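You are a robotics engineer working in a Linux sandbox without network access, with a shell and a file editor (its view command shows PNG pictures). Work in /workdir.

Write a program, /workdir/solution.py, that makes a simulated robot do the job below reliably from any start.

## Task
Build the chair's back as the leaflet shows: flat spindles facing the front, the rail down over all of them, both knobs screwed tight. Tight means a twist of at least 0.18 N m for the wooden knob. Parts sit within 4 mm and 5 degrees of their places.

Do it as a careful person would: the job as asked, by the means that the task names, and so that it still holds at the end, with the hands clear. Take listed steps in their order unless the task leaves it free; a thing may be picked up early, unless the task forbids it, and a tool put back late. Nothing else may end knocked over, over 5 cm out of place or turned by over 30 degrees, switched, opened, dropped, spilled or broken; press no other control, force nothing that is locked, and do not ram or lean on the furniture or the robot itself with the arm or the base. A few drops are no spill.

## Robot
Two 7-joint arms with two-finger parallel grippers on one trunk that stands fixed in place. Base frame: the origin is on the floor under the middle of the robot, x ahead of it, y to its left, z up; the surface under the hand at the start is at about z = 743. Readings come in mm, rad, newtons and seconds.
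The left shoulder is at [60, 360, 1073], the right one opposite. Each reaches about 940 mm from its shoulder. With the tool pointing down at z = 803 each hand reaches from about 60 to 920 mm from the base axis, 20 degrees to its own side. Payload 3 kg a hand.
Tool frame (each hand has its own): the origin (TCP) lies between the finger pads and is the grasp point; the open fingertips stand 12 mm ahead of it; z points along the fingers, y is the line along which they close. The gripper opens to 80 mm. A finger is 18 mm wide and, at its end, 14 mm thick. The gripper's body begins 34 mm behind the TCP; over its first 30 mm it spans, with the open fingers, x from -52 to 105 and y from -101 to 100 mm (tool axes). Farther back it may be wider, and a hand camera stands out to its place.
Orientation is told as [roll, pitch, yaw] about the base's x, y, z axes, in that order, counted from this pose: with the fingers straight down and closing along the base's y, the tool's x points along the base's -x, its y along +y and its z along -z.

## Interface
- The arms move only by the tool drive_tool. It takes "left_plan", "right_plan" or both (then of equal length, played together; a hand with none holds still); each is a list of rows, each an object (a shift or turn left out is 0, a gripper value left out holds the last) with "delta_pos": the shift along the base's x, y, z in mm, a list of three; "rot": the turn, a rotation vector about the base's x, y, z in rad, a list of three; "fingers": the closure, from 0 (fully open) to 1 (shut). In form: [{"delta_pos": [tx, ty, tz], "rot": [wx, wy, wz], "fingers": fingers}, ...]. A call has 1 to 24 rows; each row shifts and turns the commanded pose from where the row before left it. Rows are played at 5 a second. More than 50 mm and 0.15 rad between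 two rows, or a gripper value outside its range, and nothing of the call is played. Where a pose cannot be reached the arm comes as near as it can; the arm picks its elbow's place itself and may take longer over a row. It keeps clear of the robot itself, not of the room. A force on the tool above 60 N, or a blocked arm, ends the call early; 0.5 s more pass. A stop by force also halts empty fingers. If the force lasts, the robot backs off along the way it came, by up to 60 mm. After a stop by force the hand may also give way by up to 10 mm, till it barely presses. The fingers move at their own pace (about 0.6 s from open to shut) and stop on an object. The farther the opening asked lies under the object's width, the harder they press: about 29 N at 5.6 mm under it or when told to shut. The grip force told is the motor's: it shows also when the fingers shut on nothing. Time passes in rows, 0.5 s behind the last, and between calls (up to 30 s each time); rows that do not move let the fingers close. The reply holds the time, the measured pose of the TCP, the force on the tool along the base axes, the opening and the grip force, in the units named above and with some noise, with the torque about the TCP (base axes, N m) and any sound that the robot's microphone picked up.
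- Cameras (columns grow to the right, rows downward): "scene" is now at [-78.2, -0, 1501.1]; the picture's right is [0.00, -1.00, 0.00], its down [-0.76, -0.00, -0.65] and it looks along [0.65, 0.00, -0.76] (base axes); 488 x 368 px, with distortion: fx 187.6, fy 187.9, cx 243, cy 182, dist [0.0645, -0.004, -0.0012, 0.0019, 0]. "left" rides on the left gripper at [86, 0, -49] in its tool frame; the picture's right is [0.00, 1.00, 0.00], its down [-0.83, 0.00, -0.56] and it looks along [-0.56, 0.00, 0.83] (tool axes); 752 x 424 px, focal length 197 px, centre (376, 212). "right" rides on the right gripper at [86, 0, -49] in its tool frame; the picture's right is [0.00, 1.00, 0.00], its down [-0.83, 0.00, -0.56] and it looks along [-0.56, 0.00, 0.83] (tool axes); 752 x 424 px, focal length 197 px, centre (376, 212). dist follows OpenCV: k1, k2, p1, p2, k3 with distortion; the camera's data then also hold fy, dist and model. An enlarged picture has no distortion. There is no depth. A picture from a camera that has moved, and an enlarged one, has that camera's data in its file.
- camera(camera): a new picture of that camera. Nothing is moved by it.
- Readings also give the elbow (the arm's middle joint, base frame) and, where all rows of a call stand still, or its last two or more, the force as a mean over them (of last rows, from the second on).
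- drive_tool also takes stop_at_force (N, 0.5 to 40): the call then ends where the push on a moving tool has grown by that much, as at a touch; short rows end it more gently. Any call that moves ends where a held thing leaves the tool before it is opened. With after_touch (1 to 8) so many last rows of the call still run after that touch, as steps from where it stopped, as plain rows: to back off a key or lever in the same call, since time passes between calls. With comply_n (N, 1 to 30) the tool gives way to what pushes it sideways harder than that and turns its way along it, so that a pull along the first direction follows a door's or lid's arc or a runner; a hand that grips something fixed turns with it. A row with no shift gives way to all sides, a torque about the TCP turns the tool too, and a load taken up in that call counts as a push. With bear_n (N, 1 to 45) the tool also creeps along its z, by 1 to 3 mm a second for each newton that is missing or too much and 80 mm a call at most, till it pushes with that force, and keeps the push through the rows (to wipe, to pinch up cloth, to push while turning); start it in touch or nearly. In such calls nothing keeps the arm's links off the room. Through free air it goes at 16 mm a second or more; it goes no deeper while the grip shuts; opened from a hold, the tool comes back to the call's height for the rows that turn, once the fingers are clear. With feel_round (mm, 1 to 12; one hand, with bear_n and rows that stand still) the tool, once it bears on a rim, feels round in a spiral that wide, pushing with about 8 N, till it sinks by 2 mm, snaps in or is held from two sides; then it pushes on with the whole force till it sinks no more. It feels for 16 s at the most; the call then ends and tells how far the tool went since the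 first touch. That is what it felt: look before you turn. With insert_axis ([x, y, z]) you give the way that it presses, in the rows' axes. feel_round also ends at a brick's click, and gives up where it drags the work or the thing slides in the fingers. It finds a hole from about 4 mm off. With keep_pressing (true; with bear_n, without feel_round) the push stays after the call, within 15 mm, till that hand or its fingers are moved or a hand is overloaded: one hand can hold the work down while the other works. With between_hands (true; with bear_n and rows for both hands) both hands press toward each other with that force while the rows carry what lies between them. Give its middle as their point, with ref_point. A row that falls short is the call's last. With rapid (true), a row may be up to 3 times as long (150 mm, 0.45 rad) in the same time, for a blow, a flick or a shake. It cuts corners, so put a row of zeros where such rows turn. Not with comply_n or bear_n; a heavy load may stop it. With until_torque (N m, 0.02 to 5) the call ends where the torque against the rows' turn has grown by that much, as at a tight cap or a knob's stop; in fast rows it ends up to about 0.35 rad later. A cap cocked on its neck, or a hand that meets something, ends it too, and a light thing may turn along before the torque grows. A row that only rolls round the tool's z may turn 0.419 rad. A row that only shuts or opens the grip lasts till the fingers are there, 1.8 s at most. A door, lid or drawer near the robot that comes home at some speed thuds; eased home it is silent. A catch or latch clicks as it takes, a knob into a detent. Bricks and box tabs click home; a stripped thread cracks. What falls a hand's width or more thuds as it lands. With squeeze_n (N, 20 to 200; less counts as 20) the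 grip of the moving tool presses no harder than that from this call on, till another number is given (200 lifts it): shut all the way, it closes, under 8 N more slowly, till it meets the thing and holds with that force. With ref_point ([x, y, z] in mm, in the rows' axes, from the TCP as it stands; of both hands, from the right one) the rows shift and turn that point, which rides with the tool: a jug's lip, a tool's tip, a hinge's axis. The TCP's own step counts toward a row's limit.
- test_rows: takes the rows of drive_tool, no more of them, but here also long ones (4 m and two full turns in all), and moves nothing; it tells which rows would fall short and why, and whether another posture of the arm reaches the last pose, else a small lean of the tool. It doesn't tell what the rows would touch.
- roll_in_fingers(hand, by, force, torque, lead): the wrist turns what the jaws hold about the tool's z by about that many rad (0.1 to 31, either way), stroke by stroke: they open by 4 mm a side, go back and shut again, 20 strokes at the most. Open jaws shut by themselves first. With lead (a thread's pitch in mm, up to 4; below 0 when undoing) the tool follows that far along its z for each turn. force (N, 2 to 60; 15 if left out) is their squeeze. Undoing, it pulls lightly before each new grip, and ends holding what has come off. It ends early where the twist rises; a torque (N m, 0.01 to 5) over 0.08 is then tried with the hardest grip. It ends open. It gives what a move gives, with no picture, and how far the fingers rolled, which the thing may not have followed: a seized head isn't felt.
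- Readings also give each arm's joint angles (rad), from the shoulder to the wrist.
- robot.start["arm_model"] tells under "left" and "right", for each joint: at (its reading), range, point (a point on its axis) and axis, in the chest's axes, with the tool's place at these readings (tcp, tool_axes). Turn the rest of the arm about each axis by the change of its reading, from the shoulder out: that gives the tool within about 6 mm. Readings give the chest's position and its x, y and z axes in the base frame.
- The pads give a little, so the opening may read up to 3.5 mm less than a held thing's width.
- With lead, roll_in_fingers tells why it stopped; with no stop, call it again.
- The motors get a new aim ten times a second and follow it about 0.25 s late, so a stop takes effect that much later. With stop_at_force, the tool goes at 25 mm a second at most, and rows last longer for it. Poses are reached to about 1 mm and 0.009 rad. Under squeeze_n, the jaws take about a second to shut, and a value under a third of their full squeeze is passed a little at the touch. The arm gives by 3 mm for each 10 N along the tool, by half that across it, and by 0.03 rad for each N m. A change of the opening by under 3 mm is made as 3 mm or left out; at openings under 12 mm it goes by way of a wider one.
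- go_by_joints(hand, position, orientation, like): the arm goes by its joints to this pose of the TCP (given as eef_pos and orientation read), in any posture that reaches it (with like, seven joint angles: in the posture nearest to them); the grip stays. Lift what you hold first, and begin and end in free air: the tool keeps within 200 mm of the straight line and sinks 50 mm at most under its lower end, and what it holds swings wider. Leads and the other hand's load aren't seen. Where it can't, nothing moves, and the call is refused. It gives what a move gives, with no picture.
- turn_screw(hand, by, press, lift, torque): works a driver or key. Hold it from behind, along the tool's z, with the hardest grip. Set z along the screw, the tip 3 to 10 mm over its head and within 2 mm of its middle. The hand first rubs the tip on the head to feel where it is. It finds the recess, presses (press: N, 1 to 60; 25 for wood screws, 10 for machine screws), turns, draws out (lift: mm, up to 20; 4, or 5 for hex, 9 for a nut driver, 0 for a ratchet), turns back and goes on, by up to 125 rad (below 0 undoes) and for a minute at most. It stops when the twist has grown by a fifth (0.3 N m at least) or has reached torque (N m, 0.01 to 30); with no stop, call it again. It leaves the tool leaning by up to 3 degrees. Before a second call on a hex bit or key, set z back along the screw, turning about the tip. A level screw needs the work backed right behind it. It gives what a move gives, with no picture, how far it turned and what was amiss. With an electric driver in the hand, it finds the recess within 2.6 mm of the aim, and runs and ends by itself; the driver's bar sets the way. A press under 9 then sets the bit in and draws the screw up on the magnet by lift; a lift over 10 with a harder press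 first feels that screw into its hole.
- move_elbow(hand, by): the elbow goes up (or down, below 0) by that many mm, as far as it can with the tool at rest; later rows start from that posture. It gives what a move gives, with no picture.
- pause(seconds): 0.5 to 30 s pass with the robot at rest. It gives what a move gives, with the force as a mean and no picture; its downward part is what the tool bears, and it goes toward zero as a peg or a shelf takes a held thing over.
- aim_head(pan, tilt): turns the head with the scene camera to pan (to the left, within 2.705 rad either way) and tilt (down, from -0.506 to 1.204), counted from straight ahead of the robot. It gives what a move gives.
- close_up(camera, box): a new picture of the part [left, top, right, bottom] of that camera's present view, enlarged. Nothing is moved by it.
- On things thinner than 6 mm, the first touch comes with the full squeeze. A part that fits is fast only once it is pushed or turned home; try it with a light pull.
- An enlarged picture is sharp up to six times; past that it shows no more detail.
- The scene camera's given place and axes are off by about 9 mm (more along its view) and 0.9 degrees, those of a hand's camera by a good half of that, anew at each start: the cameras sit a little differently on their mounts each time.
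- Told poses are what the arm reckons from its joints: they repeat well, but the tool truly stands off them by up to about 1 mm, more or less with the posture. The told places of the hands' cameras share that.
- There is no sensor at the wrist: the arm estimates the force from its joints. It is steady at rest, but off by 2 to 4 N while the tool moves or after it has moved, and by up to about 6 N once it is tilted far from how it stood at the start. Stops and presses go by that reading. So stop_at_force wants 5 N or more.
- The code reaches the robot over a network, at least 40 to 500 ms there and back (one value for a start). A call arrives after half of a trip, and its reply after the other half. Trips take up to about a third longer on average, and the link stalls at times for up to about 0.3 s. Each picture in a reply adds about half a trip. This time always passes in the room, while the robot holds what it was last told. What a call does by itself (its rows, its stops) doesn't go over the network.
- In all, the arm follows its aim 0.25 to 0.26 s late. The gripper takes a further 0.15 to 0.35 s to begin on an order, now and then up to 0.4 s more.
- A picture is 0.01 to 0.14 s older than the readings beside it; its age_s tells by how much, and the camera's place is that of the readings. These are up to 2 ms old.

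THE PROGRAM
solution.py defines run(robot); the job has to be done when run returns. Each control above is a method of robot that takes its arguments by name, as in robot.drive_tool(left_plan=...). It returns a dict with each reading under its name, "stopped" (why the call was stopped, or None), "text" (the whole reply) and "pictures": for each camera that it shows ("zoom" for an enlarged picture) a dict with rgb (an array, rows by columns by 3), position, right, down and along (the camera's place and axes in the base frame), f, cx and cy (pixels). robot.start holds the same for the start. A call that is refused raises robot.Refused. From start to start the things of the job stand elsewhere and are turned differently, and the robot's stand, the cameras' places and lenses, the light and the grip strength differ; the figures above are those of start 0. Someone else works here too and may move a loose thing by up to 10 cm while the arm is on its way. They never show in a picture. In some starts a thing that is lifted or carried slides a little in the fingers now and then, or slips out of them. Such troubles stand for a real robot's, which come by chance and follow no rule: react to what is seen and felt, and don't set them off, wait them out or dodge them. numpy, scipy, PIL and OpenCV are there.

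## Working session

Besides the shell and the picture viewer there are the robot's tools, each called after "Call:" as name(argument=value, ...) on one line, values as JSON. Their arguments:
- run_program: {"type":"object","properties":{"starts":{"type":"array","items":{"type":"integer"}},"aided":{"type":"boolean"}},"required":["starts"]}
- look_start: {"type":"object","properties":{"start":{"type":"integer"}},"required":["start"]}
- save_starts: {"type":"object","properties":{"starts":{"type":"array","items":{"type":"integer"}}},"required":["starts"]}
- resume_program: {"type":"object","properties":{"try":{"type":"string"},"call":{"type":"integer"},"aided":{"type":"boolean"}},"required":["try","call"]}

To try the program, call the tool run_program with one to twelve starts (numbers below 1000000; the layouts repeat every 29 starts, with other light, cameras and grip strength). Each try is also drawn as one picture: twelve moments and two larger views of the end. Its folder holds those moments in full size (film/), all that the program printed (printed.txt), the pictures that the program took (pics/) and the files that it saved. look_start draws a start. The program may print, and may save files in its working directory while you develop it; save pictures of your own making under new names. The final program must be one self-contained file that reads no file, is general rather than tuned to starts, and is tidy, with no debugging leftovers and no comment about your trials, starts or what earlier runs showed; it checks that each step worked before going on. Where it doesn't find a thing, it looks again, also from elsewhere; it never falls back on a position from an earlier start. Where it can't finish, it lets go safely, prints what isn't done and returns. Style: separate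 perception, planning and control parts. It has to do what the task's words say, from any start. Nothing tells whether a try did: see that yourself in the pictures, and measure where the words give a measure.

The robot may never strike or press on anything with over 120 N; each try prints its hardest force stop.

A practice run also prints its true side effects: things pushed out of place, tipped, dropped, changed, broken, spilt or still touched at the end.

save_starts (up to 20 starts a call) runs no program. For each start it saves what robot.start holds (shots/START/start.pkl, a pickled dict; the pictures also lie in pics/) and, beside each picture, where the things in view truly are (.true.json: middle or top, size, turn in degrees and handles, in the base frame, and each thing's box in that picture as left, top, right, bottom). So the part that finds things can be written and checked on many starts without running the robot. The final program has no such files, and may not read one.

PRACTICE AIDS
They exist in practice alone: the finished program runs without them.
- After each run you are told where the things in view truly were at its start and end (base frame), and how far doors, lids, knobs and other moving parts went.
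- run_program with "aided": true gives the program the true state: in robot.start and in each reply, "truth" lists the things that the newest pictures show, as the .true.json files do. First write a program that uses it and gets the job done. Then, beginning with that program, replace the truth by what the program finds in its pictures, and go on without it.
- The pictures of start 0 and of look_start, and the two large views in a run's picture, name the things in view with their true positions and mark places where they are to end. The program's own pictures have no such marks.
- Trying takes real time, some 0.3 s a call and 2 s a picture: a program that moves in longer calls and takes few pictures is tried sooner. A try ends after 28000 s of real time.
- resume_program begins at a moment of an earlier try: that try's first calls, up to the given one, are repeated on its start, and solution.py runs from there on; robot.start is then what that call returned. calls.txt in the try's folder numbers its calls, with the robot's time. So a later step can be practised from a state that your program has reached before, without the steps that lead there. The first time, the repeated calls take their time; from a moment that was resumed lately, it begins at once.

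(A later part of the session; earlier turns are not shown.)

```bash
cd /workdir && cat src/d1_kin.py src/d2_route.py src/d3_world.py
```

```text
# ======================================================================================
# Planning
# ======================================================================================


class Kinematics:
    """The chain of one arm: where its links are, and which joint angles follow a path."""

    LIMIT_MARGIN = 0.07
    STRETCH_MARGIN = 5.0
    ROOM_FOR_EASE = np.array([0.45, 0.45, 0.45, 0.2, 0.45, 0.45, 0.45])

    def __init__(self, model, chest):
        self.rest = np.array(model["at"], float)
        self.low, self.high = np.array(model["range"], float).T
        self.points = carry(chest, model["point"])
        self.axes = unit(np.array(model["axis"], float) @ chest[:3, :3].T)
        self.tool = shift(carry(chest, model["tcp"]))
        self.tool[:3, :3] = chest[:3, :3] @ Rotation.from_matrix(np.array(model["tool_axes"]).T).as_matrix()
        self.shoulder = self.points[0]
        self.span = np.linalg.norm(np.diff(self.points[[0, 3, 4]], axis=0), axis=1).sum()

    def might_reach(self, pose):
        return np.linalg.norm(pose[:3, 3] - 207 * pose[:3, 2] - self.shoulder) < self.span + 88

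    def forward(self, joints):
        """The pose of the tool, and a point on and the direction of each joint's axis."""
        rotation, origin = np.eye(3), np.zeros(3)
        points, axes = np.empty((7, 3)), np.empty((7, 3))
        for i, change in enumerate(joints - self.rest):
            points[i], axes[i] = rotation @ self.points[i] + origin, rotation @ self.axes[i]
            rotation = rotation @ cv2.Rodrigues(self.axes[i] * change)[0]
            origin = points[i] - rotation @ self.points[i]
        pose = shift(origin)
        pose[:3, :3] = rotation
        return pose @ self.tool, points, axes

    def solve(self, pose, joints):
        """Joint angles for a pose near the given ones, with the elbow up; None if out of reach."""
        low, high = self.low + self.LIMIT_MARGIN, self.high - self.LIMIT_MARGIN
        for attempt in range(14):
            tool, points, axes = self.forward(joints)
            error = np.r_[(pose[:3, 3] - tool[:3, 3]) / 400, cv2.Rodrigues(pose[:3, :3] @ tool[:3, :3].T)[0].ravel()]
            if np.abs(error).max() < 1e-3:
                stretched = np.linalg.norm(points[4] - points[0]) > self.span - self.STRETCH_MARGIN
                return None if stretched else joints
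            jacobian = np.vstack([np.cross(axes, tool[:3, 3] - points).T / 400, axes.T])
            solver = jacobian.T @ np.linalg.inv(jacobian @ jacobian.T + 1e-3 * np.eye(6))
            ease = 0.5 * (np.clip(joints, low + 0.2, high - 0.2) - joints)
            ease[2] -= 0.1 * joints[2] * (attempt < 2)
            step = solver @ error + (ease - solver @ (jacobian @ ease)) * (attempt < 8)
            joints = np.clip(joints + step / max(1.0, np.abs(step).max() / 0.4), low, high)
        return None

    def follow(self, poses, joints):
        """Joint angles for each pose of a path; None if the arm cannot follow it."""
        postures = []
        for pose in poses:
            joints = self.solve(pose, joints)
            if joints is None:
                return None
            postures.append(joints)
        return postures

    def strain(self, joints):
        """0 for an easy posture, rising to about 1 at a joint's limit or at full stretch."""
        points = self.forward(joints)[1]
        slack = (np.minimum(joints - self.low, self.high - joints) / self.ROOM_FOR_EASE).min()
        stretch = np.linalg.norm(points[4] - points[0]) - self.span
        twist = max(0.0, abs(joints[4]) - 1.7)
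        return max(0.0, 1 - slack) + max(0.0, 1 + stretch / 40) + twist

    def balls(self, joints):
        """Balls (x, y, z, radius) that cover the forearm and the wrist."""
        tool, points, axes = self.forward(joints)
        elbow, wrist, back = points[3], points[4], -tool[:3, 2]
        forearm = axes[4] * np.sign(axes[4] @ (elbow - wrist))
        balls = [(*elbow, 85), (*(tool[:3, 3] + 150 * back), 50), (*(tool[:3, 3] + 225 * back), 62)]
        balls += [(*(wrist + reach * forearm), 62) for reach in (0, 60, 120, 180, 240, 300)]
        balls += [(*(wrist + reach * forearm + side * axes[5]), 48) for reach in (0, 70, 140) for side in (-70, 70)]
        return np.array(balls)


class Obstacles:
    """Rounded boxes and the table, with the clearance that balls have from them."""

    def __init__(self, boxes, table):
        self.table = table
        self.centres = np.array([frame[:3, 3] for frame, _, _ in boxes]).reshape(-1, 3)
        self.axes = np.array([frame[:3, :3] for frame, _, _ in boxes]).reshape(-1, 3, 3)
        self.halves = np.array([half for _, half, _ in boxes]).reshape(-1, 3)
        self.radii = np.array([radius for _, _, radius in boxes])
        self.bounds = np.einsum("kij,kj->ki", np.abs(self.axes), self.halves) + self.radii[:, None]

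    def clearance(self, balls, enough=40.0):
        centres, radii = balls[:, :3], balls[:, 3]
        least = min(enough, (centres[:, 2] - radii).min() - self.table)
        offsets = centres[:, None] - self.centres
        i, k = np.nonzero(np.all(np.abs(offsets) < self.bounds + (radii + enough)[:, None, None], -1))
        if len(i) == 0:
            return least
        beyond = np.abs(np.einsum("ni,nij->nj", offsets[i, k], self.axes[k])) - self.halves[k]
        distance = np.linalg.norm(np.maximum(beyond, 0), axis=1) + np.minimum(beyond.max(1), 0)
        return min(least, (distance - radii[i] - self.radii[k]).min())


def moved_balls(pose, balls):
    return np.c_[carry(pose, balls[:, :3]), balls[:, 3]]


def tool_pose(position, yaw, pitch=0.0, roll=0.0):
    """The tool heading along `yaw`; a positive pitch swings the fingers forward from straight down."""
    return upright(position, yaw) @ turn([roll, -pitch, 0.0]) @ FINGERS_DOWN


def path_through(start, vias, goal, laps=0, step=44.0, swing=0.135):
    """Poses along straight legs, one for each row. The tool turns evenly on the longest leg."""
    (yaw0, lean0), (yaw1, lean1) = yaw_and_lean(start @ FINGERS_DOWN), yaw_and_lean(goal @ FINGERS_DOWN)
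    yaw = wrap(yaw1 - yaw0) + 2 * np.pi * laps

    def attitude(share):
        return turn((yaw0 + share * yaw) * EZ) @ turn(lean0 + share * (lean1 - lean0)) @ FINGERS_DOWN

    rate = max(gap_between(attitude(t), attitude(t + 0.05))[1] / 0.05 for t in (0.0, 0.5, 0.95))
    stops = np.array([start[:3, 3], *vias, goal[:3, 3]])
    lengths = np.linalg.norm(np.diff(stops, axis=0), axis=1)
    turning = int(np.argmax(np.linalg.norm(np.diff(stops[:, :2], axis=0), axis=1)))
    poses = []
    for leg, length in enumerate(lengths):
        count = int(np.ceil(max(length / step, rate / swing * (leg == turning), 1e-3)))
        for t in np.arange(1, count + 1) / count:
            share = t if leg == turning else float(leg > turning)
            poses.append(shift(stops[leg] + t * (stops[leg + 1] - stops[leg])) @ attitude(share))
        if leg < len(lengths) - 1:
            poses.append(poses[-1])
    return poses


class Router:
    """Finds poses and paths on which one arm, with what it holds, touches nothing."""

    def __init__(self, kinematics, obstacles, opening, load=None):
        self.kinematics, self.obstacles = kinematics, obstacles
        self.body = np.vstack([PALM_BALLS, finger_balls(opening)] + ([] if load is None else [load]))
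        self.strains = {}

    def hand_clearance(self, pose):
        return self.obstacles.clearance(moved_balls(pose, self.body))

    def arm_clearance(self, joints):
        return self.obstacles.clearance(self.kinematics.balls(joints))

    def postures(self, pose):
        """The postures in which the arm can stand at a pose, coming from its resting one."""
        chain = self.kinematics
        if not chain.might_reach(pose):
            return []
        found = []
        for laps in self.laps(chain.tool, chain.rest, pose):
            joints = chain.follow(path_through(chain.tool, [], pose, laps, 200.0, 0.5), chain.rest)
            if joints is not None and self.arm_clearance(joints[-1]) > 0:
                found.append(joints[-1])
        return found

    def strain(self, pose):
        """How awkward a pose is for the arm: 0 at ease, about 1 at a limit, infinite out of reach."""
        key = tuple(np.rint(pose[:3] * (50, 50, 50, 0.5)).ravel())
        if key not in self.strains:
            self.strains[key] = min(map(self.kinematics.strain, self.postures(pose)), default=np.inf)
        return self.strains[key]

    def strain_above(self, pose, height):
        """The strain of going straight down to a pose from a height above it."""
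        strain = self.strain(pose)
        return strain if strain == np.inf else max(strain, self.strain(raised(pose, height)))

    def laps(self, start, joints, goal):
        """Whole turns to add to the shortest turn so that the last joint may stay in its range."""
        chain = self.kinematics
        yaw = wrap(yaw_and_lean(goal @ FINGERS_DOWN)[0] - yaw_and_lean(start @ FINGERS_DOWN)[0])
        sweep = wrap(bearing(goal[:3, 3] - chain.shoulder) - bearing(start[:3, 3] - chain.shoulder))
        middle, half = (chain.high[6] + chain.low[6]) / 2, (chain.high[6] - chain.low[6]) / 2
        off = {laps: abs(joints[6] + np.sign(chain.axes[6, 2]) * (yaw + 2 * np.pi * laps - sweep) - middle)
               for laps in (0, -1, 1)}
        return [laps for laps in sorted(off, key=off.get) if off[laps] < half + 0.3]

    def is_free(self, start, poses, margin):
        """Whether the hand keeps its distance on a path; near both ends it may be as close as it is there."""
        ends = [(pose, min(self.hand_clearance(pose), margin) - 2.5) for pose in (start, poses[-1])]
        for i in sorted(range(len(poses)), key=lambda i: (i % 4, i)):
            needed = min(margin, *(base + 0.15 * np.linalg.norm(poses[i][:3, 3] - end[:3, 3]) for end, base in ends))
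            if self.hand_clearance(poses[i]) < needed:
                return False
        return True

    def detours(self, position, other):
        """Via points near one end of a move: none, to the sides, and above it."""
        inward = unit((self.kinematics.shoulder - position) * (1, 1, 0))
        beyond = max(0.0, np.linalg.norm((self.kinematics.shoulder - position)[:2]) - 680)
        rises = sorted({40.0, 110.0, 220.0, 300.0, max(40.0, other[2] - position[2])})
        offsets = [rise * EZ for rise in rises] + list(ring(75.0, 12.0, 8))
        offsets += [rise * EZ + beyond * inward for rise in rises if beyond > 20]
        return [[]] + [[position + offset] for offset in offsets if position[2] + offset[2] < 1330]

    def route(self, start, joints, goal, margin):
        """The shortest free path that the arm can follow, as poses for rows; None if there is none."""
        if self.hand_clearance(goal) < -1 or not self.postures(goal):
            return None
        a, b = start[:3, 3], goal[:3, 3]
        ways = [first + last for first in self.detours(a, b) for last in self.detours(b, a)]
        ways.sort(key=lambda vias: np.linalg.norm(np.diff([a, *vias, b], axis=0), axis=1).sum() + 30 * len(vias))
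        least = min(0.0, self.arm_clearance(joints) - 3)
        for laps in self.laps(start, joints, goal):
            for vias in ways:
                if not self.is_free(start, path_through(start, vias, goal, laps, 14.0, 0.09), margin):
                    continue
                poses = path_through(start, vias, goal, laps)
                postures = self.kinematics.follow(poses, joints)
                if postures is not None and min(map(self.arm_clearance, postures)) > least:
                    return poses
        return None


@dataclass
class Target:
    """Where to bring a thing, in the frame of its base. `depth` is how far it sinks into or over the base;
    `next_hold` is the grasp with which the other hand takes it over there."""
    base: Thing
    local: np.ndarray
    state: str
    place: int = None
    depth: float = 0.0
    cost: float = 0.0
    next_hold: object = None

    @property
    def pose(self):
        return self.base.pose @ self.local

    @property
    def hover(self):
        return self.depth + 17.0


class World:
    """What is known of the things on the table, and the places that are open to them."""

    SPINS = np.arange(24) * np.pi / 12

    def __init__(self):
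        self.seat = None
        self.things = []
        self.clutter = [box((150, -900, 0), (1300, 900, TABLE_HEIGHT + 250))]

    @property
    def table(self):
        return self.seat.pose[2, 3] - SEAT_THICKNESS if self.seat else TABLE_HEIGHT

    def every(self, kind, *states):
        return [thing for thing in self.things if thing.kind == kind and (not states or thing.state in states)]

    def next_kind(self):
        """The kind of part whose turn it is; None once all are in place."""
        return next((kind for kind, count in PARTS.items() if len(self.every(kind, "fitted", "tight")) < count), None)

    def missing(self):
        return [kind for kind, count in PARTS.items() for _ in range(count - len(self.every(kind)))]

    def move(self, thing, pose):
        """Gives a thing a new pose; what it bears goes along."""
        motion = pose @ inverse(thing.pose)
        for other in self.things:
            if other is thing or other.base is thing:
                other.pose = motion @ other.pose

    def boxes(self, without=()):
        things = [thing for thing in self.things if thing not in without]
        return self.clutter + [part for thing in things for part in thing.boxes()]

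    def is_vacant(self, base, place, thing):
        kinds = SPINDLES if thing.kind in SPINDLES else (thing.kind,)
        return not any(other is not thing and other.kind in kinds and other.base is base and other.place == place
                       for other in self.things)

    def sits_right(self, thing, share=1.0):
        """Whether a fitted part is within a share of 4 mm and 5 degrees of its place."""
        pose = inverse(self.seat.pose) @ thing.pose
        if thing.kind in SPINDLES:
            place = SOCKETS["seat"][thing.place]
        elif thing.kind == "rail":
            place = SHOULDER_HEIGHT * EZ
        else:
            place = POSTS[thing.place] + (SHOULDER_HEIGHT + RAIL_HEIGHT + THREAD_LENGTH * (thing.state != "tight")) * EZ
        angle = {"flat": abs(wrap(bearing(pose[:3, 0]), np.pi)), "rail": 4 * tilt_of(pose)}.get(thing.kind, 0.0)
        return np.linalg.norm(pose[:3, 3] - place) < 4 * share and angle < np.radians(5 * share)

    def places_for(self, thing):
        """The places in the chair that a part could go to now."""
        if thing.kind != self.next_kind():
            return []
        spins = (0, np.pi) if thing.kind == "flat" else self.SPINS
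        if thing.kind == "rail":
            return [Target(self.seat, shift(SHOULDER_HEIGHT * EZ), "fitted", 0, STUD_HEIGHT - SHOULDER_HEIGHT)]
        if thing.kind == "knob":
            height = SHOULDER_HEIGHT + RAIL_HEIGHT + THREAD_LENGTH
            return [Target(self.seat, upright(post + height * EZ, spin), "fitted", place, STUD_HEIGHT - height)
                    for place, post in enumerate(POSTS) if self.is_vacant(self.seat, place, thing) for spin in spins]
        ways = {place: np.linalg.norm(carry(self.seat.pose, hole) - thing.middle) for place, hole in enumerate(HOLES)
                if HOLE_KINDS[place] == thing.kind and self.is_vacant(self.seat, place, thing)}
        return [Target(self.seat, upright(HOLES[place] - SPINDLE_DEPTH * EZ, spin), "fitted", place, SPINDLE_DEPTH,
                       (max(ways.values()) - way) / 200) for place, way in ways.items() for spin in spins]

    def stands_for(self, thing):
        """The holes in which a spindle could stand for a while."""
        return [Target(base, upright(foot, spin), "standing", place, -foot[2], 2.5 + (base is not self.seat))
                for base in self.things for place, foot in enumerate(SOCKETS.get(base.kind, ()))
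                if thing.kind in SPINDLES and self.is_vacant(base, place, thing) for spin in self.SPINS[::2]]

    def rests_for(self, thing):
        """Spots on the seat's top where a part could lie for a while."""
        around = Obstacles(self.boxes([thing]), self.table)
        ways = [WAYS_UP[thing.kind][0]] + [thing.pose[2, :3]] * (thing.kind in SPINDLES and thing.state == "loose")
        targets = []
        for up, x, y, spin in itertools.product(ways, (0, -110, 110), (-170, -260), self.SPINS[::2]):
            target = Target(self.seat, resting(thing.kind, up, (x, y, 0), spin), "loose", depth=15.0, cost=2.5)
            inner = (carry(target.local, thing.shape.balls[:, :3]) + (x, y, 0)) / 2
            borne = np.all(np.abs(inner[:, :2] - SEAT_MIDDLE[:2]) < (190, 160))
            if borne and around.clearance(moved_balls(raised(target.pose, 25), thing.shape.balls)) > 18:
                targets.append(target)
        return targets
```

```bash
cd /workdir && cat src/d4_plan.py src/e1_rig.py
```

```text
@dataclass
class Grasp:
    """The pose of a thing in the tool's frame, its width there, and the opening to come and go with."""
    grip: np.ndarray
    width: float
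    opening: float
    cost: float

    def tool_at(self, pose):
        return pose @ inverse(self.grip)


def grasps_of(thing):
    """The ways to take a thing from above as it now stands or lies."""
    def grasp(tool, room, cost):
        grip = inverse(tool) @ thing.pose
        width = width_between_pads(thing.kind, grip)
        return Grasp(grip, width, width + room, cost)

    axis = thing.pose[:3, 2]
    pitches = (0, 0.28, -0.28, 0.55, -0.55)
    if thing.kind == "rail":
        centre = carry(thing.pose, RAIL_HEIGHT / 2 * EZ) + 5 * EZ
        grasps = [grasp(tool_pose(centre, bearing(thing.pose[:3, 0]) + flip, pitch), 24, 3 * abs(pitch))
                  for flip in (0, np.pi) for pitch in (0, 0.15, -0.15, 0.3, -0.3)]
    elif axis[2] > 0.9:
        centre = carry(thing.pose, (KNOB_GRIP if thing.kind == "knob" else 177) * EZ)
        grasps = [grasp(tool_pose(centre, bearing(thing.pose[:3, 0]) + spin, pitch), 21,
                        2.5 * abs(pitch) + (thing.kind == "flat") * 0.6 * np.cos(spin) ** 2)
                  for spin in World.SPINS for pitch in pitches if thing.kind != "flat" or abs(np.sin(spin)) > 0.6]
    else:
        floor = thing.points[:, 2].min()
        spots = {"knob": [(16, 0)], "round": [(55, 0), (16, 0.7), (115, 0), (145, 0.3), (170, 0.7)],
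                 "flat": [(48, 0), (20, 0.7), (80, 0.8), (112, 0.8), (145, 1.2), (171, 0.5)]}[thing.kind]
        grasps = []
        for (along, cost), flip, pitch in itertools.product(spots, (0, np.pi), pitches):
            lowest = tool_pose(np.zeros(3), bearing(axis) + flip, pitch)
            centre = carry(thing.pose, along * EZ)
            tip = carry(lowest, [(-6, 0, 12), (6, 0, 12)])[:, 2].min()
            centre[2] = max(centre[2], floor - 0.5 - tip)
            grasps.append(grasp(shift(centre) @ lowest, 12, cost + 1.5 * abs(pitch)))
    body = Obstacles(thing.shape.boxes, -np.inf)
    return [one for one in grasps if body.clearance(moved_balls(inverse(one.grip), PALM_BALLS)) > 3]


def width_between_pads(kind, grip):
    """How far the fingers stay apart when they shut on a thing that has this pose in the tool's frame."""
    if kind in ("rail", "knob"):
        return 30.0 if kind == "knob" else float(np.abs(grip[1, 1:3]) @ (RAIL_WIDTH, RAIL_HEIGHT))
    along = inverse(grip)[2, 3] + np.array([-7, 0, 7])
    across = abs(grip[1, 0]) > 0.7
    profile = ROUND_PROFILE if kind == "round" else [(60, 5.8), (126, 16.2 if across else 5.3), (154, 5.8), (155, 4.5)]
    return 2 * float(np.interp(along, *np.array(profile).T).max())


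def rise_over(thing):
    """How far above its grasp the hand waits to look at a thing."""
    if thing.state != "loose":
        return 50.0
    return {"rail": 170.0, "knob": 65.0}.get(thing.kind, 120.0)


def calibration_poses(centre):
    """Pairs of poses from which the hands' cameras see a point with their tools turned in different ways."""
    def pose(side, yaw, pitch, roll, height, back):
        y = centre[1] + 200 * side
        position = np.array([np.clip(centre[0] - back, 360, 600 if side * y > 20 else 480), y, height])
        heading = -side * min(-side * bearing(centre - position), 1.6)
        return tool_pose(position, heading + side * yaw, pitch, side * roll)

    ways = [(0, -0.25, 0, 1150, 100), (1.0, 0, 0, 1090, 100), (0, 0.5, 0, 1120, 40), (-1.2, 0, 0, 1090, 0),
            (-0.4, 0.1, 0.5, 1130, 60)]
    return [{name: pose(side, *way) for name, side in SIDE.items()} for way in ways]


@dataclass
class Transfer:
    """A plan to take a thing and bring it somewhere with one hand."""
    arm: object
    thing: Thing
    grasp: Grasp
    target: Target
    cost: float


class Planner:
    """Chooses hands, grasps, places and paths for the world as it stands."""

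    MAST = box((-200, -70, 0), (-40, 70, 1560), 30)
    MEETING_POINT = np.array([480.0, 0.0, 1110.0])
    GREATEST_TILT = 1.0

    def __init__(self, world, arms):
        self.world, self.arms = world, arms
        self.fixed = [self.MAST] + [rod(85, -330, 90, arm.kinematics.shoulder) for arm in arms.values()]
        self.routers, self.efforts, self.sequels = {}, {}, {}

    def router(self, arm, opening, without):
        key = (arm.name, round(opening), id(without))
        if key not in self.routers:
            obstacles = Obstacles(self.world.boxes([without]) + self.fixed, self.world.table)
            self.routers[key] = Router(arm.kinematics, obstacles, opening)
        return self.routers[key]

    def route(self, arm, goal, opening, alone=True):
        """Poses for rows that take an arm and its load past the things and, if it moves alone, the other arm."""
        boxes = self.world.boxes([arm.held]) + self.fixed + alone * self.arms[OTHER[arm.name]].boxes()
        load = moved_balls(arm.grip, arm.held.shape.balls) if arm.held else None
        router = Router(arm.kinematics, Obstacles(boxes, self.world.table), opening, load)
        return router.route(arm.aim, arm.joints, goal, 16.0) or router.route(arm.aim, arm.joints, goal, 6.0)

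    def crowding(self, arm, router, pose, state):
        """A quick cost for a tool pose: how close things are, how far the hand is twisted, and past failures."""
        key = (id(router), state, *np.rint(pose[:3] * (50, 50, 50, 0.5)).ravel())
        if key not in self.efforts:
            self.efforts[key] = np.inf
            if arm.kinematics.might_reach(pose) and tilt_of(pose @ FINGERS_DOWN) < self.GREATEST_TILT:
                gap = min(router.hand_clearance(raised(pose, 12 * (state == "loose") + rise)) for rise in (0, 20, 45))
                heading = yaw_and_lean(pose @ FINGERS_DOWN)[0] - bearing(pose[:3, 3] - arm.kinematics.shoulder)
                across = max(0.0, -SIDE[arm.name] * pose[1, 3]) / 300
                misses = sum(np.less(gap_between(pose, missed), (25, 0.3)).all() for missed in arm.missed)
                if gap >= 2:
                    self.efforts[key] = max(0.0, 11 - gap) / 5 + 0.06 * wrap(heading - 0.6) ** 2 + across + 3 * misses
        return self.efforts[key]

    def transfers(self, thing, targets, stand_in=None, holds=None):
        """Yields the ways to bring a thing to one of the targets, the best first.

        `targets` is a list, or a function that gives one for an arm and a grasp. `stand_in` is the thing
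        as it would lie later. `holds` are arms, each with a grasp, that may count as holding it already."""
        source = stand_in or thing
        holds = holds or [(arm, arm.grasp) for arm in self.arms.values() if arm.held is source]
        queue, order = [], itertools.count()
        for arm, grasp in holds or itertools.product(self.arms.values(), grasps_of(source)):
            router = self.router(arm, grasp.opening, thing)
            cost = 0 if holds else self.crowding(arm, router, grasp.tool_at(source.pose), source.state)
            heapq.heappush(queue, (cost + grasp.cost, next(order), "reach the thing", arm, grasp, None))
        while queue and queue[0][0] < np.inf:
            cost, _, check, arm, grasp, target = heapq.heappop(queue)
            router = self.router(arm, grasp.opening, thing)
            take = grasp.tool_at(source.pose)
            if check == "reach the thing":
                cost += 0 if holds else 2 * router.strain_above(take, rise_over(source))
                heapq.heappush(queue, (cost, next(order), "room at the target", arm, grasp, None))
            elif check == "room at the target":
                for target in targets(arm, grasp) if callable(targets) else targets:
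                    put = grasp.tool_at(target.pose)
                    extra = target.cost + self.crowding(arm, router, put, target.state)
                    extra += 0.1 * (1 - put[:3, 0] @ take[:3, 0])
                    heapq.heappush(queue, (cost + extra, next(order), "reach the target", arm, grasp, target))
            elif check == "reach the target":
                cost += 2 * router.strain_above(grasp.tool_at(target.pose), target.hover)
                heapq.heappush(queue, (cost, next(order), None, arm, grasp, target))
            else:
                yield Transfer(arm, thing, grasp, target, cost)

    def sequels_for(self, spindle, taker):
        """For each hold on a spindle's tenon, the best transfer of the spindle into a hole."""
        if (id(spindle), taker.name) not in self.sequels:
            targets = self.world.places_for(spindle) + self.world.stands_for(spindle)
            grasps = [grasp for grasp in grasps_of(Thing(spindle.kind, np.eye(4))) if grasp.grip[1, 0] > 0.99]
            self.sequels[id(spindle), taker.name] = list(filter(None, (
                next(self.transfers(spindle, targets, holds=[(taker, grasp)]), None) for grasp in grasps)))
        return self.sequels[id(spindle), taker.name]

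    def meetings(self, spindle, giver, grasp):
        """Poses in the air at which the other hand can take over, by its tenon, a spindle held by its shaft."""
        taker, giving = self.arms[OTHER[giver.name]], inverse(grasp.grip)
        hand = Obstacles(moved_boxes(giving, hand_boxes(grasp.opening) + [CAMERA_BOX]), -np.inf)
        targets = []
        for sequel, spin in itertools.product(self.sequels_for(spindle, taker), (0, np.pi)):
            hold = replace(sequel.grasp, grip=sequel.grasp.grip @ turn(spin * EZ))
            router, taking = self.router(taker, hold.opening, spindle), inverse(hold.grip)
            if hand.clearance(moved_balls(taking, router.body)) < 30 or giving[:3, 2] @ taking[:3, 2] > 0.35:
                continue
            across, up = unit(SIDE[taker.name] * (giving - taking)[:3, 2]), -unit((giving + taking)[:3, 2])
            pair = shift((giving + taking)[:3, 3] / 2)
            pair[:3, :3] = np.c_[np.cross(across, up), across, up]
            for yaw in (0, 0.4, -0.4):
                pose = upright(self.MEETING_POINT, yaw) @ inverse(pair)
                cost = sequel.cost + abs(yaw) + self.crowding(taker, router, pose @ taking, "held")
                targets.append(Target(self.world.seat, inverse(self.world.seat.pose) @ pose, "held",
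                                      cost=cost + 2 * router.strain(pose @ taking), next_hold=hold))
        return targets

    def direct(self, thing, stand_in=None):
        """The best transfer of a part to its place or, for a spindle that is not upright, to the other hand."""
        source = stand_in or thing
        if thing.kind in SPINDLES and source.state != "standing" and not any(
                arm.held is source and arm.grip[2, 2] < -0.7 for arm in self.arms.values()):
            return next(self.transfers(thing, partial(self.meetings, thing), stand_in), None)
        return next(self.transfers(thing, self.world.places_for(thing), stand_in), None)

    def by_way_of(self, thing, targets):
        """The best transfer to one of some stopovers from which the thing can then go on."""
        found, tried = [], set()
        for first in self.transfers(thing, targets):
            if len(found) >= 5 or len(tried) >= 40:
                break
            if id(first.target) not in tried:
                tried.add(id(first.target))
                second = self.direct(thing, Thing(thing.kind, first.target.pose, first.target.state))
                if second:
                    found.append(replace(first, cost=first.cost + second.cost))
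        return min(found, key=lambda transfer: transfer.cost, default=None)

    def next_transfer(self, things):
        """The next transfer toward getting one of some like parts to its place; None if there is none."""
        options = [transfer for transfer in map(self.direct, things) if transfer]
        for thing, stopovers in itertools.product(things, (self.world.stands_for, self.world.rests_for)):
            if not any(transfer.cost < 5 for transfer in options):
                options += filter(None, [self.by_way_of(thing, stopovers(thing))])
        return min(options, key=lambda transfer: transfer.cost - 3 * (transfer.thing.base in (None, self.world.seat)),
                   default=None)

    def setting_aside(self, thing):
        """A transfer of a held thing to any place where it is safe; None if there is none."""
        return next(self.transfers(thing, self.world.stands_for(thing) + self.world.rests_for(thing)), None)

    def screwing(self, knob):
        """The arm, the middle pose of the tool and the half sweep for turning a knob; None if neither reaches."""
        centre = carry(knob.pose, KNOB_GRIP * EZ)
        for pitch, sweep in ((0, 1.9), (0, 1.2), (0.15, 0.9), (0.3, 0.8), (0.5, 0.7), (0.7, 0.55), (0.85, 0.4)):
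            options = []
            for arm in self.arms.values():
                router = self.router(arm, 50, knob)
                heading = bearing(centre - arm.kinematics.shoulder) + 0.7 * (pitch == 0)
                poses = [tool_pose(centre, heading + share * sweep, pitch) for share in (0, -1, 1, -0.5, 0.5)]
                cost = max(self.crowding(arm, router, pose, "loose") for pose in poses)
                if cost < np.inf:
                    options.append((cost + 2 * max(router.strain_above(pose, 45) for pose in poses), arm, poses[0]))
            cost, arm, pose = min(options, key=lambda option: option[0], default=(np.inf, None, None))
            if cost < np.inf:
                return arm, pose, sweep
        return None


# ======================================================================================
# Control
# ======================================================================================


class Trouble(Exception):
    """A step did not come out as planned; the job looks again and tries anew."""


class Arm:
    """What is known of one arm: its readings, the pose it was told, and what it holds."""

    def __init__(self, name, start):
        self.name = name
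        chest = shift(start["chest position"])
        chest[:3, :3] = Rotation.from_matrix(np.array(start["chest axes"]).T).as_matrix()
        self.kinematics = Kinematics(start["arm_model"][name], chest)
        self.held, self.grasp = None, None
        self.missed = []
        self.read(start)
        self.aim = self.pose

    def read(self, reply):
        attitude = Rotation.from_euler("xyz", reply[f"{self.name}_orientation"]).as_rotvec()
        self.pose = shift(reply[f"{self.name}_eef_pos"]) @ turn(attitude) @ FINGERS_DOWN
        self.joints = np.array(reply[f"{self.name}_joint angles"], float)
        self.opening = reply[f"{self.name}_opening"]
        self.force = np.array(reply[f"{self.name}_wrist_force"], float)
        self.torque = np.array(reply[f"{self.name}_torque"], float)
        if self.held is not None:
            self.held.pose = self.pose @ self.grip

    def hold(self, thing, grasp):
        self.held, self.grasp = thing, replace(grasp, cost=0.0)
        thing.pose, thing.state, thing.base, thing.place = self.pose @ self.grip, "held", None, None

    @property
    def grip(self):
        return self.grasp.grip

    @property
    def position(self):
        return self.pose[:3, 3]

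    def boxes(self):
        """Rounded boxes around the forearm, the hand and its camera."""
        balls = [(shift(ball[:3]), np.zeros(3), ball[3]) for ball in self.kinematics.balls(self.joints)]
        return balls + moved_boxes(self.pose, hand_boxes(self.opening) + [CAMERA_BOX])


class Rig:
    """The robot's controls and cameras, in terms of poses and views."""

    MAX_ROWS, MAX_ZOOM = 24, 6.0

    def __init__(self, robot):
        self.robot = robot
        self.arms = {name: Arm(name, robot.start) for name in HANDS}
        self.lenses = robot.start["pictures"]
        self.seats = {name: inverse(self.arms[name].pose) @ told_pose(self.lenses[name]) for name in HANDS}
        self.mounts = {name: np.eye(4) for name in self.lenses}

    def call(self, control, **arguments):
        try:
            reply = getattr(self.robot, control)(**arguments)
        except self.robot.Refused as refusal:
            raise Trouble(f"{control} was refused: {refusal}") from None
        for arm in self.arms.values():
            if f"{arm.name}_eef_pos" in reply:
                arm.read(reply)
        return reply

    def drive(self, paths, openings=None, **options):
        """Plays a list of tool poses for each arm in `paths`; gives why it stopped, or None."""
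        count = max(len(poses) for poses in paths.values())
        for first in range(0, count, self.MAX_ROWS):
            plans, aims = {}, {}
            for arm, poses in paths.items():
                rows, aim = [], arm.aim
                for i in range(first, min(count, first + self.MAX_ROWS)):
                    pose = poses[min(i, len(poses) - 1)]
                    rows.append({"delta_pos": (pose[:3, 3] - aim[:3, 3]).tolist(),
                                 "rot": rotvec_of(pose @ inverse(aim)).tolist()})
                    aim = pose
                if openings and arm in openings:
                    rows[0]["fingers"] = float(np.clip(1 - openings[arm] / 80, 0, 1))
                plans[f"{arm.name}_plan"], aims[arm] = rows, aim
            stopped = self.call("drive_tool", **plans, **options)["stopped"]
            for arm, aim in aims.items():
                distance, angle = gap_between(aim, arm.pose)
                yielded = stopped or "bear_n" in options or "comply_n" in options
                arm.aim = arm.pose if yielded or distance > 6 or angle > 0.05 else aim
            if stopped:
                return stopped
        return None

    def camera_at(self, name):
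        lens = self.lenses[name]
        told = self.arms[name].pose @ self.seats[name] if name in HANDS else told_pose(lens)
        return View(name, told, lens["f"], (lens["cx"], lens["cy"]), lens["rgb"], self.mounts[name])

    def photograph(self, name, points, margin=10.0, tiles=1):
        """A view of the given points and `margin` mm around them, as sharp as so many pictures allow."""
        camera = self.camera_at(name)
        points = np.reshape(points, (-1, 3))
        pixels = camera.project(points)
        border = (1.3 * margin * camera.focal / np.maximum(camera.depth(points), 40.0))[:, None]
        return self.photograph_box(name, (pixels - border).min(0), (pixels + border).max(0), tiles)

    def photograph_box(self, name, low, high, tiles):
        size = np.array(self.lenses[name]["rgb"].shape[1::-1], float)
        low = np.clip(low, 0, size - 1)
        high = np.clip(high, low + 1, size)

        def zoom_of(grid):
            return max(1.0, min(self.MAX_ZOOM, *(size / ((high - low) / grid + 4))))

        grids = [np.array(g) for g in itertools.product(range(1, tiles + 1), repeat=2) if g[0] * g[1] <= tiles]
        grid = max(grids, key=lambda g: zoom_of(g) * 0.9 ** g.prod())
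        tile = np.minimum(np.ceil(size / zoom_of(grid)), size)
        span = np.minimum(np.maximum(high - low, tile), size)
        first = np.clip((low + high - span) / 2, 0, size - span)
        pictures = []
        for index in itertools.product(*map(range, grid)):
            corner = np.floor(first + np.array(index) * (span - tile) / np.maximum(grid - 1, 1))
            part = [int(n) for n in (*corner, *(corner + tile))]
            pictures.append(self.call("close_up", camera=name, box=part)["pictures"]["zoom"])
        blinds = [part for arm in self.arms.values()
                  for part in (moved_boxes(arm.pose, hand_boxes(arm.opening)) if arm.name == name else arm.boxes())]
        return View(name, told_pose(pictures[-1]), *stitch(pictures), self.mounts[name], blinds)
```

```bash
cd /workdir && cat src/e2_hands.py src/f_job.py; cat dev/mk.py dev/hooks.py dev/lg.sh dev/v.py dev/ed.py
```

```text
class Hands:
    """The skills of the two hands: going, taking, handing over, putting and screwing."""

    IDLE = {name: tool_pose((420, side * 600, 1190), -1.1 * side, 0.2) for name, side in SIDE.items()}

    def __init__(self, rig, world, eyes):
        self.rig, self.world, self.eyes = rig, world, eyes

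    def other(self, arm):
        return self.rig.arms[OTHER[arm.name]]

    def play(self, paths, openings=None, **options):
        """Drives the arms and makes sure that they still hold what they held; gives why it stopped, or None."""
        stopped = self.rig.drive(paths, openings, **options)
        for arm in self.rig.arms.values():
            if arm.held and arm.opening < 3:
                lost, arm.held = arm.held, None
                self.world.things.remove(lost)
                raise Trouble(f"the {NAMES[lost.kind]} has slipped out of the {arm.name} hand")
        return stopped

    def slide(self, arm, goal, **options):
        return self.play({arm: path_through(arm.aim, [], goal)}, **options)

    def set_fingers(self, arm, opening):
        self.play({arm: [arm.aim]}, {arm: opening})

    def go(self, goals, opening=None):
        """Takes one arm, or both at once, to goals on paths that touch nothing."""
        planner = Planner(self.world, self.rig.arms)
        paths = {arm: planner.route(arm, goal, max(opening or 0, arm.opening), len(goals) == 1)
                 for arm, goal in goals.items()}
        if not all(paths.values()):
            raise Trouble("there is no free path")
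        stopped = self.play(paths, {arm: opening for arm in goals if opening and not arm.held})
        if stopped or any(np.greater(gap_between(arm.pose, goal), (6, 0.05)).any() for arm, goal in goals.items()):
            raise Trouble(f"a move fell short ({stopped or 'out of reach'})")

    def rest(self, arm):
        if np.greater(gap_between(arm.aim, self.IDLE[arm.name]), (10, 0.1)).any():
            self.go({arm: self.IDLE[arm.name]})

    def close_on(self, arm, thing, grasp, back):
        """Goes in to a grasp from the offset `back`, shuts the fingers, and checks that the thing is between them."""
        goal = grasp.tool_at(thing.pose)
        start, near = shift(back) @ goal, shift(32 * unit(back)) @ goal
        stopped = self.play({arm: path_through(arm.aim, [], start) + path_through(start, [], near)})
        if not stopped:
            self.slide(arm, goal, stop_at_force=10)
        if gap_between(arm.pose, goal)[0] < 4:
            self.set_fingers(arm, 0)
            if max(4, grasp.width - 6) < arm.opening < grasp.width + 4:
                return arm.hold(thing, grasp)
            self.set_fingers(arm, grasp.opening)
        self.slide(arm, start)
        raise Trouble(f"the {arm.name} hand has missed the {NAMES[thing.kind]}")

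    def take(self, arm, thing, grasp):
        """Picks a thing up, unless a close look shows it so far off that the plan has to be made anew."""
        self.rest(self.other(arm))
        expected = replace(thing)
        self.go({arm: raised(grasp.tool_at(thing.pose), rise_over(thing))}, grasp.opening)
        if not self.eyes.look_at(arm, thing):
            raise Trouble(f"the {NAMES[thing.kind]} is not where it was")
        if thing.kind == expected.kind and np.less(gap_between(thing.pose, expected.pose), (8, 0.25)).all():
            self.close_on(arm, thing, grasp, rise_over(thing) * EZ)
            self.slide(arm, raised(arm.aim, 45))

    def hand_over(self, giver, target):
        """Passes a spindle to the other hand, which takes it by the tenon."""
        taker, spindle, hold = self.other(giver), giver.held, target.next_hold
        self.rest(taker)
        self.go({giver: giver.grasp.tool_at(target.pose)})
        self.eyes.locate_in_hand(giver, [self.rig.photograph(name, spindle.points, 30) for name in (*HANDS, "scene")])
        self.go({giver: giver.grasp.tool_at(target.pose)})
        self.go({taker: hold.tool_at(spindle.pose @ shift(55 * EZ))}, hold.opening)
        views = [self.rig.photograph(name, spindle.points, 20) for name in (*HANDS, "scene")]
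        if not self.eyes.locate_in_hand(giver, views):
            raise Trouble("the spindle does not show in the hand")
        self.close_on(taker, spindle, hold, 55 * spindle.pose[:3, 2])
        giver.held = None
        self.set_fingers(giver, 45)
        self.slide(giver, giver.aim @ shift(-60 * EZ))

    def lower(self, arm, target):
        """Lowers a held thing from where it hovers until it bears; tells whether it is all the way down."""
        goal = arm.grasp.tool_at(target.pose)
        self.slide(arm, raised(goal, target.depth + 6))
        self.slide(arm, raised(goal, -3), stop_at_force=12)
        return arm.position[2] - goal[2, 3] < 2.5

    def put(self, arm, target):
        """Brings a held thing to its target, lets go of it there, and looks whether it stays."""
        thing = arm.held
        self.rest(self.other(arm))
        for _ in range(4):
            hover = raised(arm.grasp.tool_at(target.pose), target.hover)
            self.go({arm: hover})
            if not self.eyes.line_up(arm, target):
                raise Trouble(f"the {NAMES[thing.kind]} or its place does not show")
            if np.less(gap_between(raised(arm.grasp.tool_at(target.pose), target.hover), hover), (5, 0.06)).all():
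                if self.lower(arm, target):
                    break
                self.slide(arm, raised(arm.aim, hover[2, 3] - arm.aim[2, 3]))
        else:
            raise Trouble(f"the {NAMES[thing.kind]} does not go down")
        arm.held = None
        thing.pose, thing.state, thing.base, thing.place = target.pose, target.state, target.base, target.place
        self.set_fingers(arm, arm.grasp.opening)
        self.slide(arm, raised(arm.aim, 50))
        if not self.eyes.look_at(arm, thing):
            raise Trouble(f"the {NAMES[thing.kind]} has not stayed where it was put")
        if thing.state == "fitted" and not self.world.sits_right(thing, 0.75):
            thing.state = "standing"

    def screw(self, arm, knob, middle, sweep):
        """Turns a knob clockwise, stroke by stroke, until the twist shows twice in a row that it is tight."""
        self.rest(self.other(arm))
        self.go({arm: raised(middle, 45)}, 42)
        if not self.eyes.look_at(arm, knob):
            raise Trouble("the knob is not on its stud")
        centre, attitude = carry(knob.pose, KNOB_GRIP * EZ), shift(-middle[:3, 3]) @ middle
        lowest = self.world.seat.pose[2, 3] + SHOULDER_HEIGHT + RAIL_HEIGHT + KNOB_GRIP
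        angles = np.linspace(sweep, -sweep, int(2 * sweep / (0.38 if tilt_of(middle @ FINGERS_DOWN) < 0.1 else 0.14)) + 2)
        self.slide(arm, upright(centre) @ attitude, stop_at_force=10)
        angle, stops = 0.0, 0
        for _ in range(int(4 * np.pi * THREAD_LENGTH / THREAD_PITCH / (2 * sweep))):
            back = [upright(centre, one) @ attitude for one in angles[::-1] if one > angle - 0.02]
            self.play({arm: back}, rapid=True)
            self.set_fingers(arm, 0)
            stroke = [upright(centre - EZ, one) @ attitude for one in angles]
            stopped = self.play({arm: stroke}, rapid=True, until_torque=0.35)
            angle = bearing((arm.pose @ inverse(attitude))[:3, 0])
            self.set_fingers(arm, 42)
            centre[2] = max(lowest, centre[2] - THREAD_PITCH * (sweep - angle) / (2 * np.pi))
            stops = stops + 1 if stopped else 0
            if stops == 2:
                break
        self.slide(arm, raised(arm.aim, 45))
        knob.pose = raised(knob.pose, centre[2] - KNOB_GRIP - knob.pose[2, 3])
        if stops < 2 or not self.eyes.look_at(arm, knob):
            raise Trouble("the knob has not come tight")
        knob.state = "tight"


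# ======================================================================================
# The job
# ======================================================================================


def mirrored(x, y, z, yaw, pitch=0.0):
    """A pose of the left hand, and its mirror image for the right hand."""
    return {name: tool_pose((x, side * y, z), side * yaw, pitch) for name, side in SIDE.items()}


class Job:
    """Does the leaflet's steps in their order, one move of one part at a time."""

    LOOKOUTS = [mirrored(440, 320, 1250, 0.0), Hands.IDLE, mirrored(640, 420, 1240, -0.5), mirrored(520, 170, 1240, 0.9)]
    MOST_STEPS, MOST_TROUBLES = 90, 14

    def __init__(self, robot):
        self.rig, self.world = Rig(robot), World()
        self.arms = self.rig.arms
        self.eyes = Eyes(self.rig, self.world)
        self.hands = Hands(self.rig, self.world, self.eyes)
        self.unsure = True

    def go_both(self, poses):
        self.hands.go({self.arms[name]: pose for name, pose in poses.items()}, 80)

    def find_bearings(self):
        """Finds the seat, and calibrates the cameras on it from several sides."""
        for lookout in self.LOOKOUTS:
            self.go_both(lookout)
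            views = self.eyes.overview(["scene"]) + [self.rig.photograph_box(name, (100, 0), (652, 300), 1) for name in HANDS]
            seat = find_seat(views, TABLE_HEIGHT)
            if seat:
                break
        else:
            raise Trouble("the seat does not show")
        for poses in calibration_poses(seat.pose[:3, 3]):
            self.go_both(poses)
            views += [self.rig.photograph(name, carry(seat.pose, HOLES), 30) for name in HANDS]
        if not self.eyes.calibrate(seat, views):
            raise Trouble("the views of the seat do not agree")

    def look_around(self):
        """Takes stock of the table, from more places as long as a part is missing."""
        views = []
        for count, lookout in enumerate(self.LOOKOUTS):
            self.go_both(lookout)
            views = self.eyes.overview(["scene"] * (count == 1)) + views + self.eyes.overview(HANDS)
            if count > 0:
                self.unsure = not self.eyes.take_stock(views)
                if not self.unsure and not self.world.missing():
                    return
        if self.unsure:
            raise Trouble("the seat does not show")

    def advance(self, kind):
        """Does the next move toward getting a part of this kind to its place."""
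        held = [arm.held for arm in self.arms.values() if arm.held]
        things = held or self.world.every(kind, "loose", "standing")
        if not things:
            raise Trouble(f"a {NAMES[kind]} does not show")
        planner = Planner(self.world, self.arms)
        transfer = planner.next_transfer(things) or held and planner.setting_aside(held[0])
        if not transfer:
            raise Trouble(f"there is no way to move the {NAMES[things[0].kind]}")
        arm, grasp, target = transfer.arm, transfer.grasp, transfer.target
        pose = grasp.tool_at(target.pose if held else transfer.thing.pose)
        try:
            if not held:
                self.hands.take(arm, transfer.thing, grasp)
            elif target.next_hold:
                self.hands.hand_over(arm, target)
            else:
                self.hands.put(arm, target)
        except Trouble:
            arm.missed.append(pose)
            raise

    def tighten(self, knob):
        plan = Planner(self.world, self.arms).screwing(knob)
        if not plan:
            raise Trouble("neither hand can turn the knob")
        self.hands.screw(plan[0], knob, *plan[1:])

    def clear_hands(self):
        for arm in sorted(self.arms.values(), key=lambda arm: arm.held is not None):
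            self.hands.rest(arm)

    def step(self):
        """Does what is next; tells whether anything was left to do."""
        if self.world.seat is None:
            self.find_bearings()
            self.look_around()
        elif self.unsure:
            self.clear_hands()
            self.look_around()
        elif self.world.every("knob", "fitted"):
            self.tighten(self.world.every("knob", "fitted")[0])
        elif self.world.next_kind():
            self.advance(self.world.next_kind())
        else:
            self.clear_hands()
            return False
        return True

    def build(self):
        troubles = 0
        for _ in range(self.MOST_STEPS):
            try:
                if troubles > self.MOST_TROUBLES or not self.step():
                    return
            except Trouble as trouble:
                print(f"Looking again: {trouble}.")
                self.unsure, troubles = True, troubles + 1


def run(robot):
    Job(robot).build()
"""mk.py final | mk.py dev [run call] [testfile]"""
import sys,glob,base64
s=''.join(open(f).read().rstrip('\n')+'\n\n\n' for f in sorted(glob.glob('/workdir/src/*.py'))).rstrip('\n')+'\n'
a=sys.argv[1:]
if a[0]=='dev':
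    s+=open('/workdir/dev/pk.py').read()+open('/workdir/dev/hooks.py').read()
    if a[-1].endswith('.py'): s+=open(a.pop()).read()
    if len(a)>2: s+='_STATE=%r\n_CALL=%d\n'%(base64.b64encode(open('/workdir/runs/%s/state_%03d.pk'%(a[1],int(a[2])),'rb').read()),int(a[2]))
    else: s+='_STATE=None\n'
compile(s,'s','exec'); open('/workdir/solution.py','w').write(s); print(len(s.split('\n')),'lines')
_S=dict(n=0,t=0,log=None,k=0)
def _log(*a):
    if not _S['log']: _S['log']=open('log.txt','w')
    print('%d %.0fs'%(_S['n'],_S['t']),*a,file=_S['log'],flush=True)
def _wrap(cls,name):
    def deco(f):
        old=getattr(cls,name); setattr(cls,name,lambda self,*a,**k:f(self,lambda:old(self,*a,**k),*a,**k))
    return deco
def _save(tag,o):
    _S['k']+=1; n='%s_%03d_%d.pk'%(tag,_S['n'],_S['k']); open(n,'wb').write(_dumps(o)); return n
@_wrap(Rig,'call')
def _(self,go,control,**k):
    _S['n']+=1; r=go(); _S['t']=r.get('clock',_S['t']); _S['r']=r
    if control!='close_up':
        o={x:y for x,y in k.items() if 'plan' not in x}; h=[x for x in HANDS if x+'_plan' in k or k.get('hand')==x]
        ex=[l for l in r['text'].split('\n') if l and not l.startswith(('left_','right_','clock','chest','head','left joints','right joints'))]
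        if o or r['stopped'] or ex or any(len(k.get(x+'_plan',''))==1 and 'fingers' in k[x+'_plan'][0] for x in h):
            _log('     .',*[x[:4] for x in o],*[('%s%s z%.1f o%s F%s T%s'%(x[0],_tp(self.arms[x].pose),self.arms[x].position[2],r[x+'_opening'],[round(f) for f in r[x+'_wrist_force']],r[x+'_torque'][2])).replace(', ',',') for x in h],' '.join(ex)[:150])
    return r
@_wrap(Eyes,'locate')
def _(self,go,thing,views,*a):
    n=_save('loc',(thing,views,self.world)); P=thing.pose; r=go(); _log('   locate',thing.kind,r,'%.2f/%d'%_S['fit'],_dd(P,thing.pose),n); return r
@_wrap(Eyes,'locate_in_hand')
def _(self,go,arm,views):
    n=_save('hand',(arm.held,views,self.world,arm.pose)); P=arm.held.pose; r=go(); _log('   inhand',arm.held.kind,r,'%.2f/%d'%_S['fit'],_dd(P,arm.held.pose),len(views),n); return r
@_wrap(Eyes,'take_stock')
def _(self,go,views):
    n=_save('stock',(None,views,self.world)); t=time.process_time(); r=go(); _log('   stock',r,'missing',self.world.missing(),' '.join(t.kind[:2]+t.state[0]+str(t.place if t.place is not None else '') for t in self.world.things),n,'%.0fcpu'%(time.process_time()-t))
    _log('   ',*[t.kind[:2]+_pp(t.pose) for t in self.world.things if t.state=='loose']); return r
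@_wrap(Eyes,'calibrate')
def _(self,go,seat,views):
    n=_save('cal',(seat,views,self.world)); r=go(); _log('   calibrate',r,_S.get('cal'),_pp(seat.pose),n); return r
_best,_cal=best,calibrate
def best(f):
    r=_best(f); _S['fit']=(r.match,r.count); return r
def calibrate(seat,s):
    r=_cal(seat,s); _S['cal']=(len(s),round(r[1],2)); return r
@_wrap(Hands,'take')
def _(self,go,arm,thing,grasp): _log('TAKE',arm.name,thing.kind,thing.state,thing.base and thing.base.kind,thing.place,_tp(grasp.tool_at(thing.pose)),'at %.0f w %.1f'%(inverse(grasp.grip)[2,3],grasp.width)); return go()
@_wrap(Hands,'put')
def _(self,go,arm,target):
    t=arm.held; _log('PUT',arm.name,t.kind,target.state,target.place,_tp(arm.grasp.tool_at(target.pose)),'%.1f'%arm.grasp.tool_at(target.pose)[2,3]); r=go(); _log('   ->',t.state,_pp(t.pose)); return r
@_wrap(Hands,'hand_over')
def _(self,go,arm,target): _log('HANDOVER',arm.name,_tp(arm.grasp.tool_at(target.pose)),_tp(target.next_hold.tool_at(target.pose))); return go()
@_wrap(Hands,'screw')
def _(self,go,arm,knob,middle,sweep): _log('SCREW',arm.name,_tp(middle),sweep); return go()
@_wrap(Hands,'go')
def _(self,go,goals,*a):
    try: return go()
    except Trouble:
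        for arm,g in goals.items(): _log('   go failed',arm.name,_tp(g),'at',_tp(arm.pose),arm.joints.round(2).tolist())
        raise
    finally:
        for arm in goals:
            if abs(arm.joints[2])>1.0: _log('   elbow',arm.name,arm.joints.round(2).tolist(),_S['r'].get(arm.name+'_elbow'))
@_wrap(Job,'step')
def _(self,go):
    r,self.rig.robot=self.rig.robot,None; L=self.rig.lenses; self.rig.lenses={k:{**v,'rgb':0*v['rgb']} for k,v in L.items()}
    open('state_%03d.pk'%_S['n'],'wb').write(zlib.compress(_dumps(self))); self.rig.robot=r
    try: return go()
    except Trouble as t: _log('TROUBLE',t); raise
def run(robot):
    t0=time.time()
    if _STATE:
        job=_loads(zlib.decompress(base64.b64decode(_STATE))); job.rig.robot=robot; _S['n']=_CALL
    else: job=Job(robot)
    try: (globals().get('_test') or Job.build)(job)
    except Exception: _log(traceback.format_exc()); print(traceback.format_exc()[-400:])
    _log('END',' '.join(t.kind[:2]+t.state[0] for t in job.world.things),'real %.0f cpu %.0f'%(time.time()-t0,time.process_time()))
#!/bin/bash
# lg.sh run from to [grep -v pattern]
d=$(ls -d /workdir/runs/$1 /workdir/runs/*_start$1 2>/dev/null | tail -1)
awk -v a=${2:-0} -v b=${3:-9999} '$1>=a && $1<=b' $d/log.txt | grep -Ev "${4:-zzz}" | sed -E 's/(left|right) joints allow[^]]*]//; s/ +/ /g; s/, /,/g; s/[a-z]+_[0-9]+_([0-9]+).pk/#\1/; s/^([0-9]+) [0-9]+s/\1/' | cut -c1-190
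# v.py run k... : redo the fits of saved looks and draw them
exec(open('/workdir/dev/ds.py').read())
def redo(r,k):
    d=pk(r,k); th,vs,w=d[:3]
    f=best(fit(th,vs,play_in_hand(th,d[3],s),w.things) for s in (2,7)) if len(d)>3 else refit(th,vs,[t for t in w.things if t is not th])
    return f,th,vs,w
def crop(v,t,others,W,H,m=25):
    im=draw(v,[t],others,2); p=v.project(t.points)*2
    if v.camera!='scene': p=np.array(im.shape[1::-1])-p
    lo=np.clip(p.min(0)-m*2,0,np.array(im.shape[1::-1])-10).astype(int); hi=np.maximum(p.max(0)+m*2,lo+10).astype(int); return boxfit(im[lo[1]:hi[1],lo[0]:hi[0]],W,H)
if __name__=='__main__':
    import os; ims=[]; r=None
    for k in sys.argv[1:]:
        if r is None or ':' in k: r=k.strip(':'); continue
        f,th,vs,w=redo(r,k); print(r,k,f.thing.kind,round(f.match,2),f.count,_dd(th.pose,f.thing.pose))
        ims+=[crop(v,f.thing,[t for t in w.things if t is not th],*eval(os.environ.get('S','600,700,60'))) for v in vs]
    sheet(ims,int(os.environ.get('C',6)))
def sub(f,a,b,n=1):
    f='/workdir/'+f if '/' in f else __import__('glob').glob('/workdir/src/'+f+'*')[0]
    s=open(f).read(); assert a in s,(f,a); assert n!=1 or s.count(a)==1,('many',f,a); open(f,'w').write(s.replace(a,b))
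```

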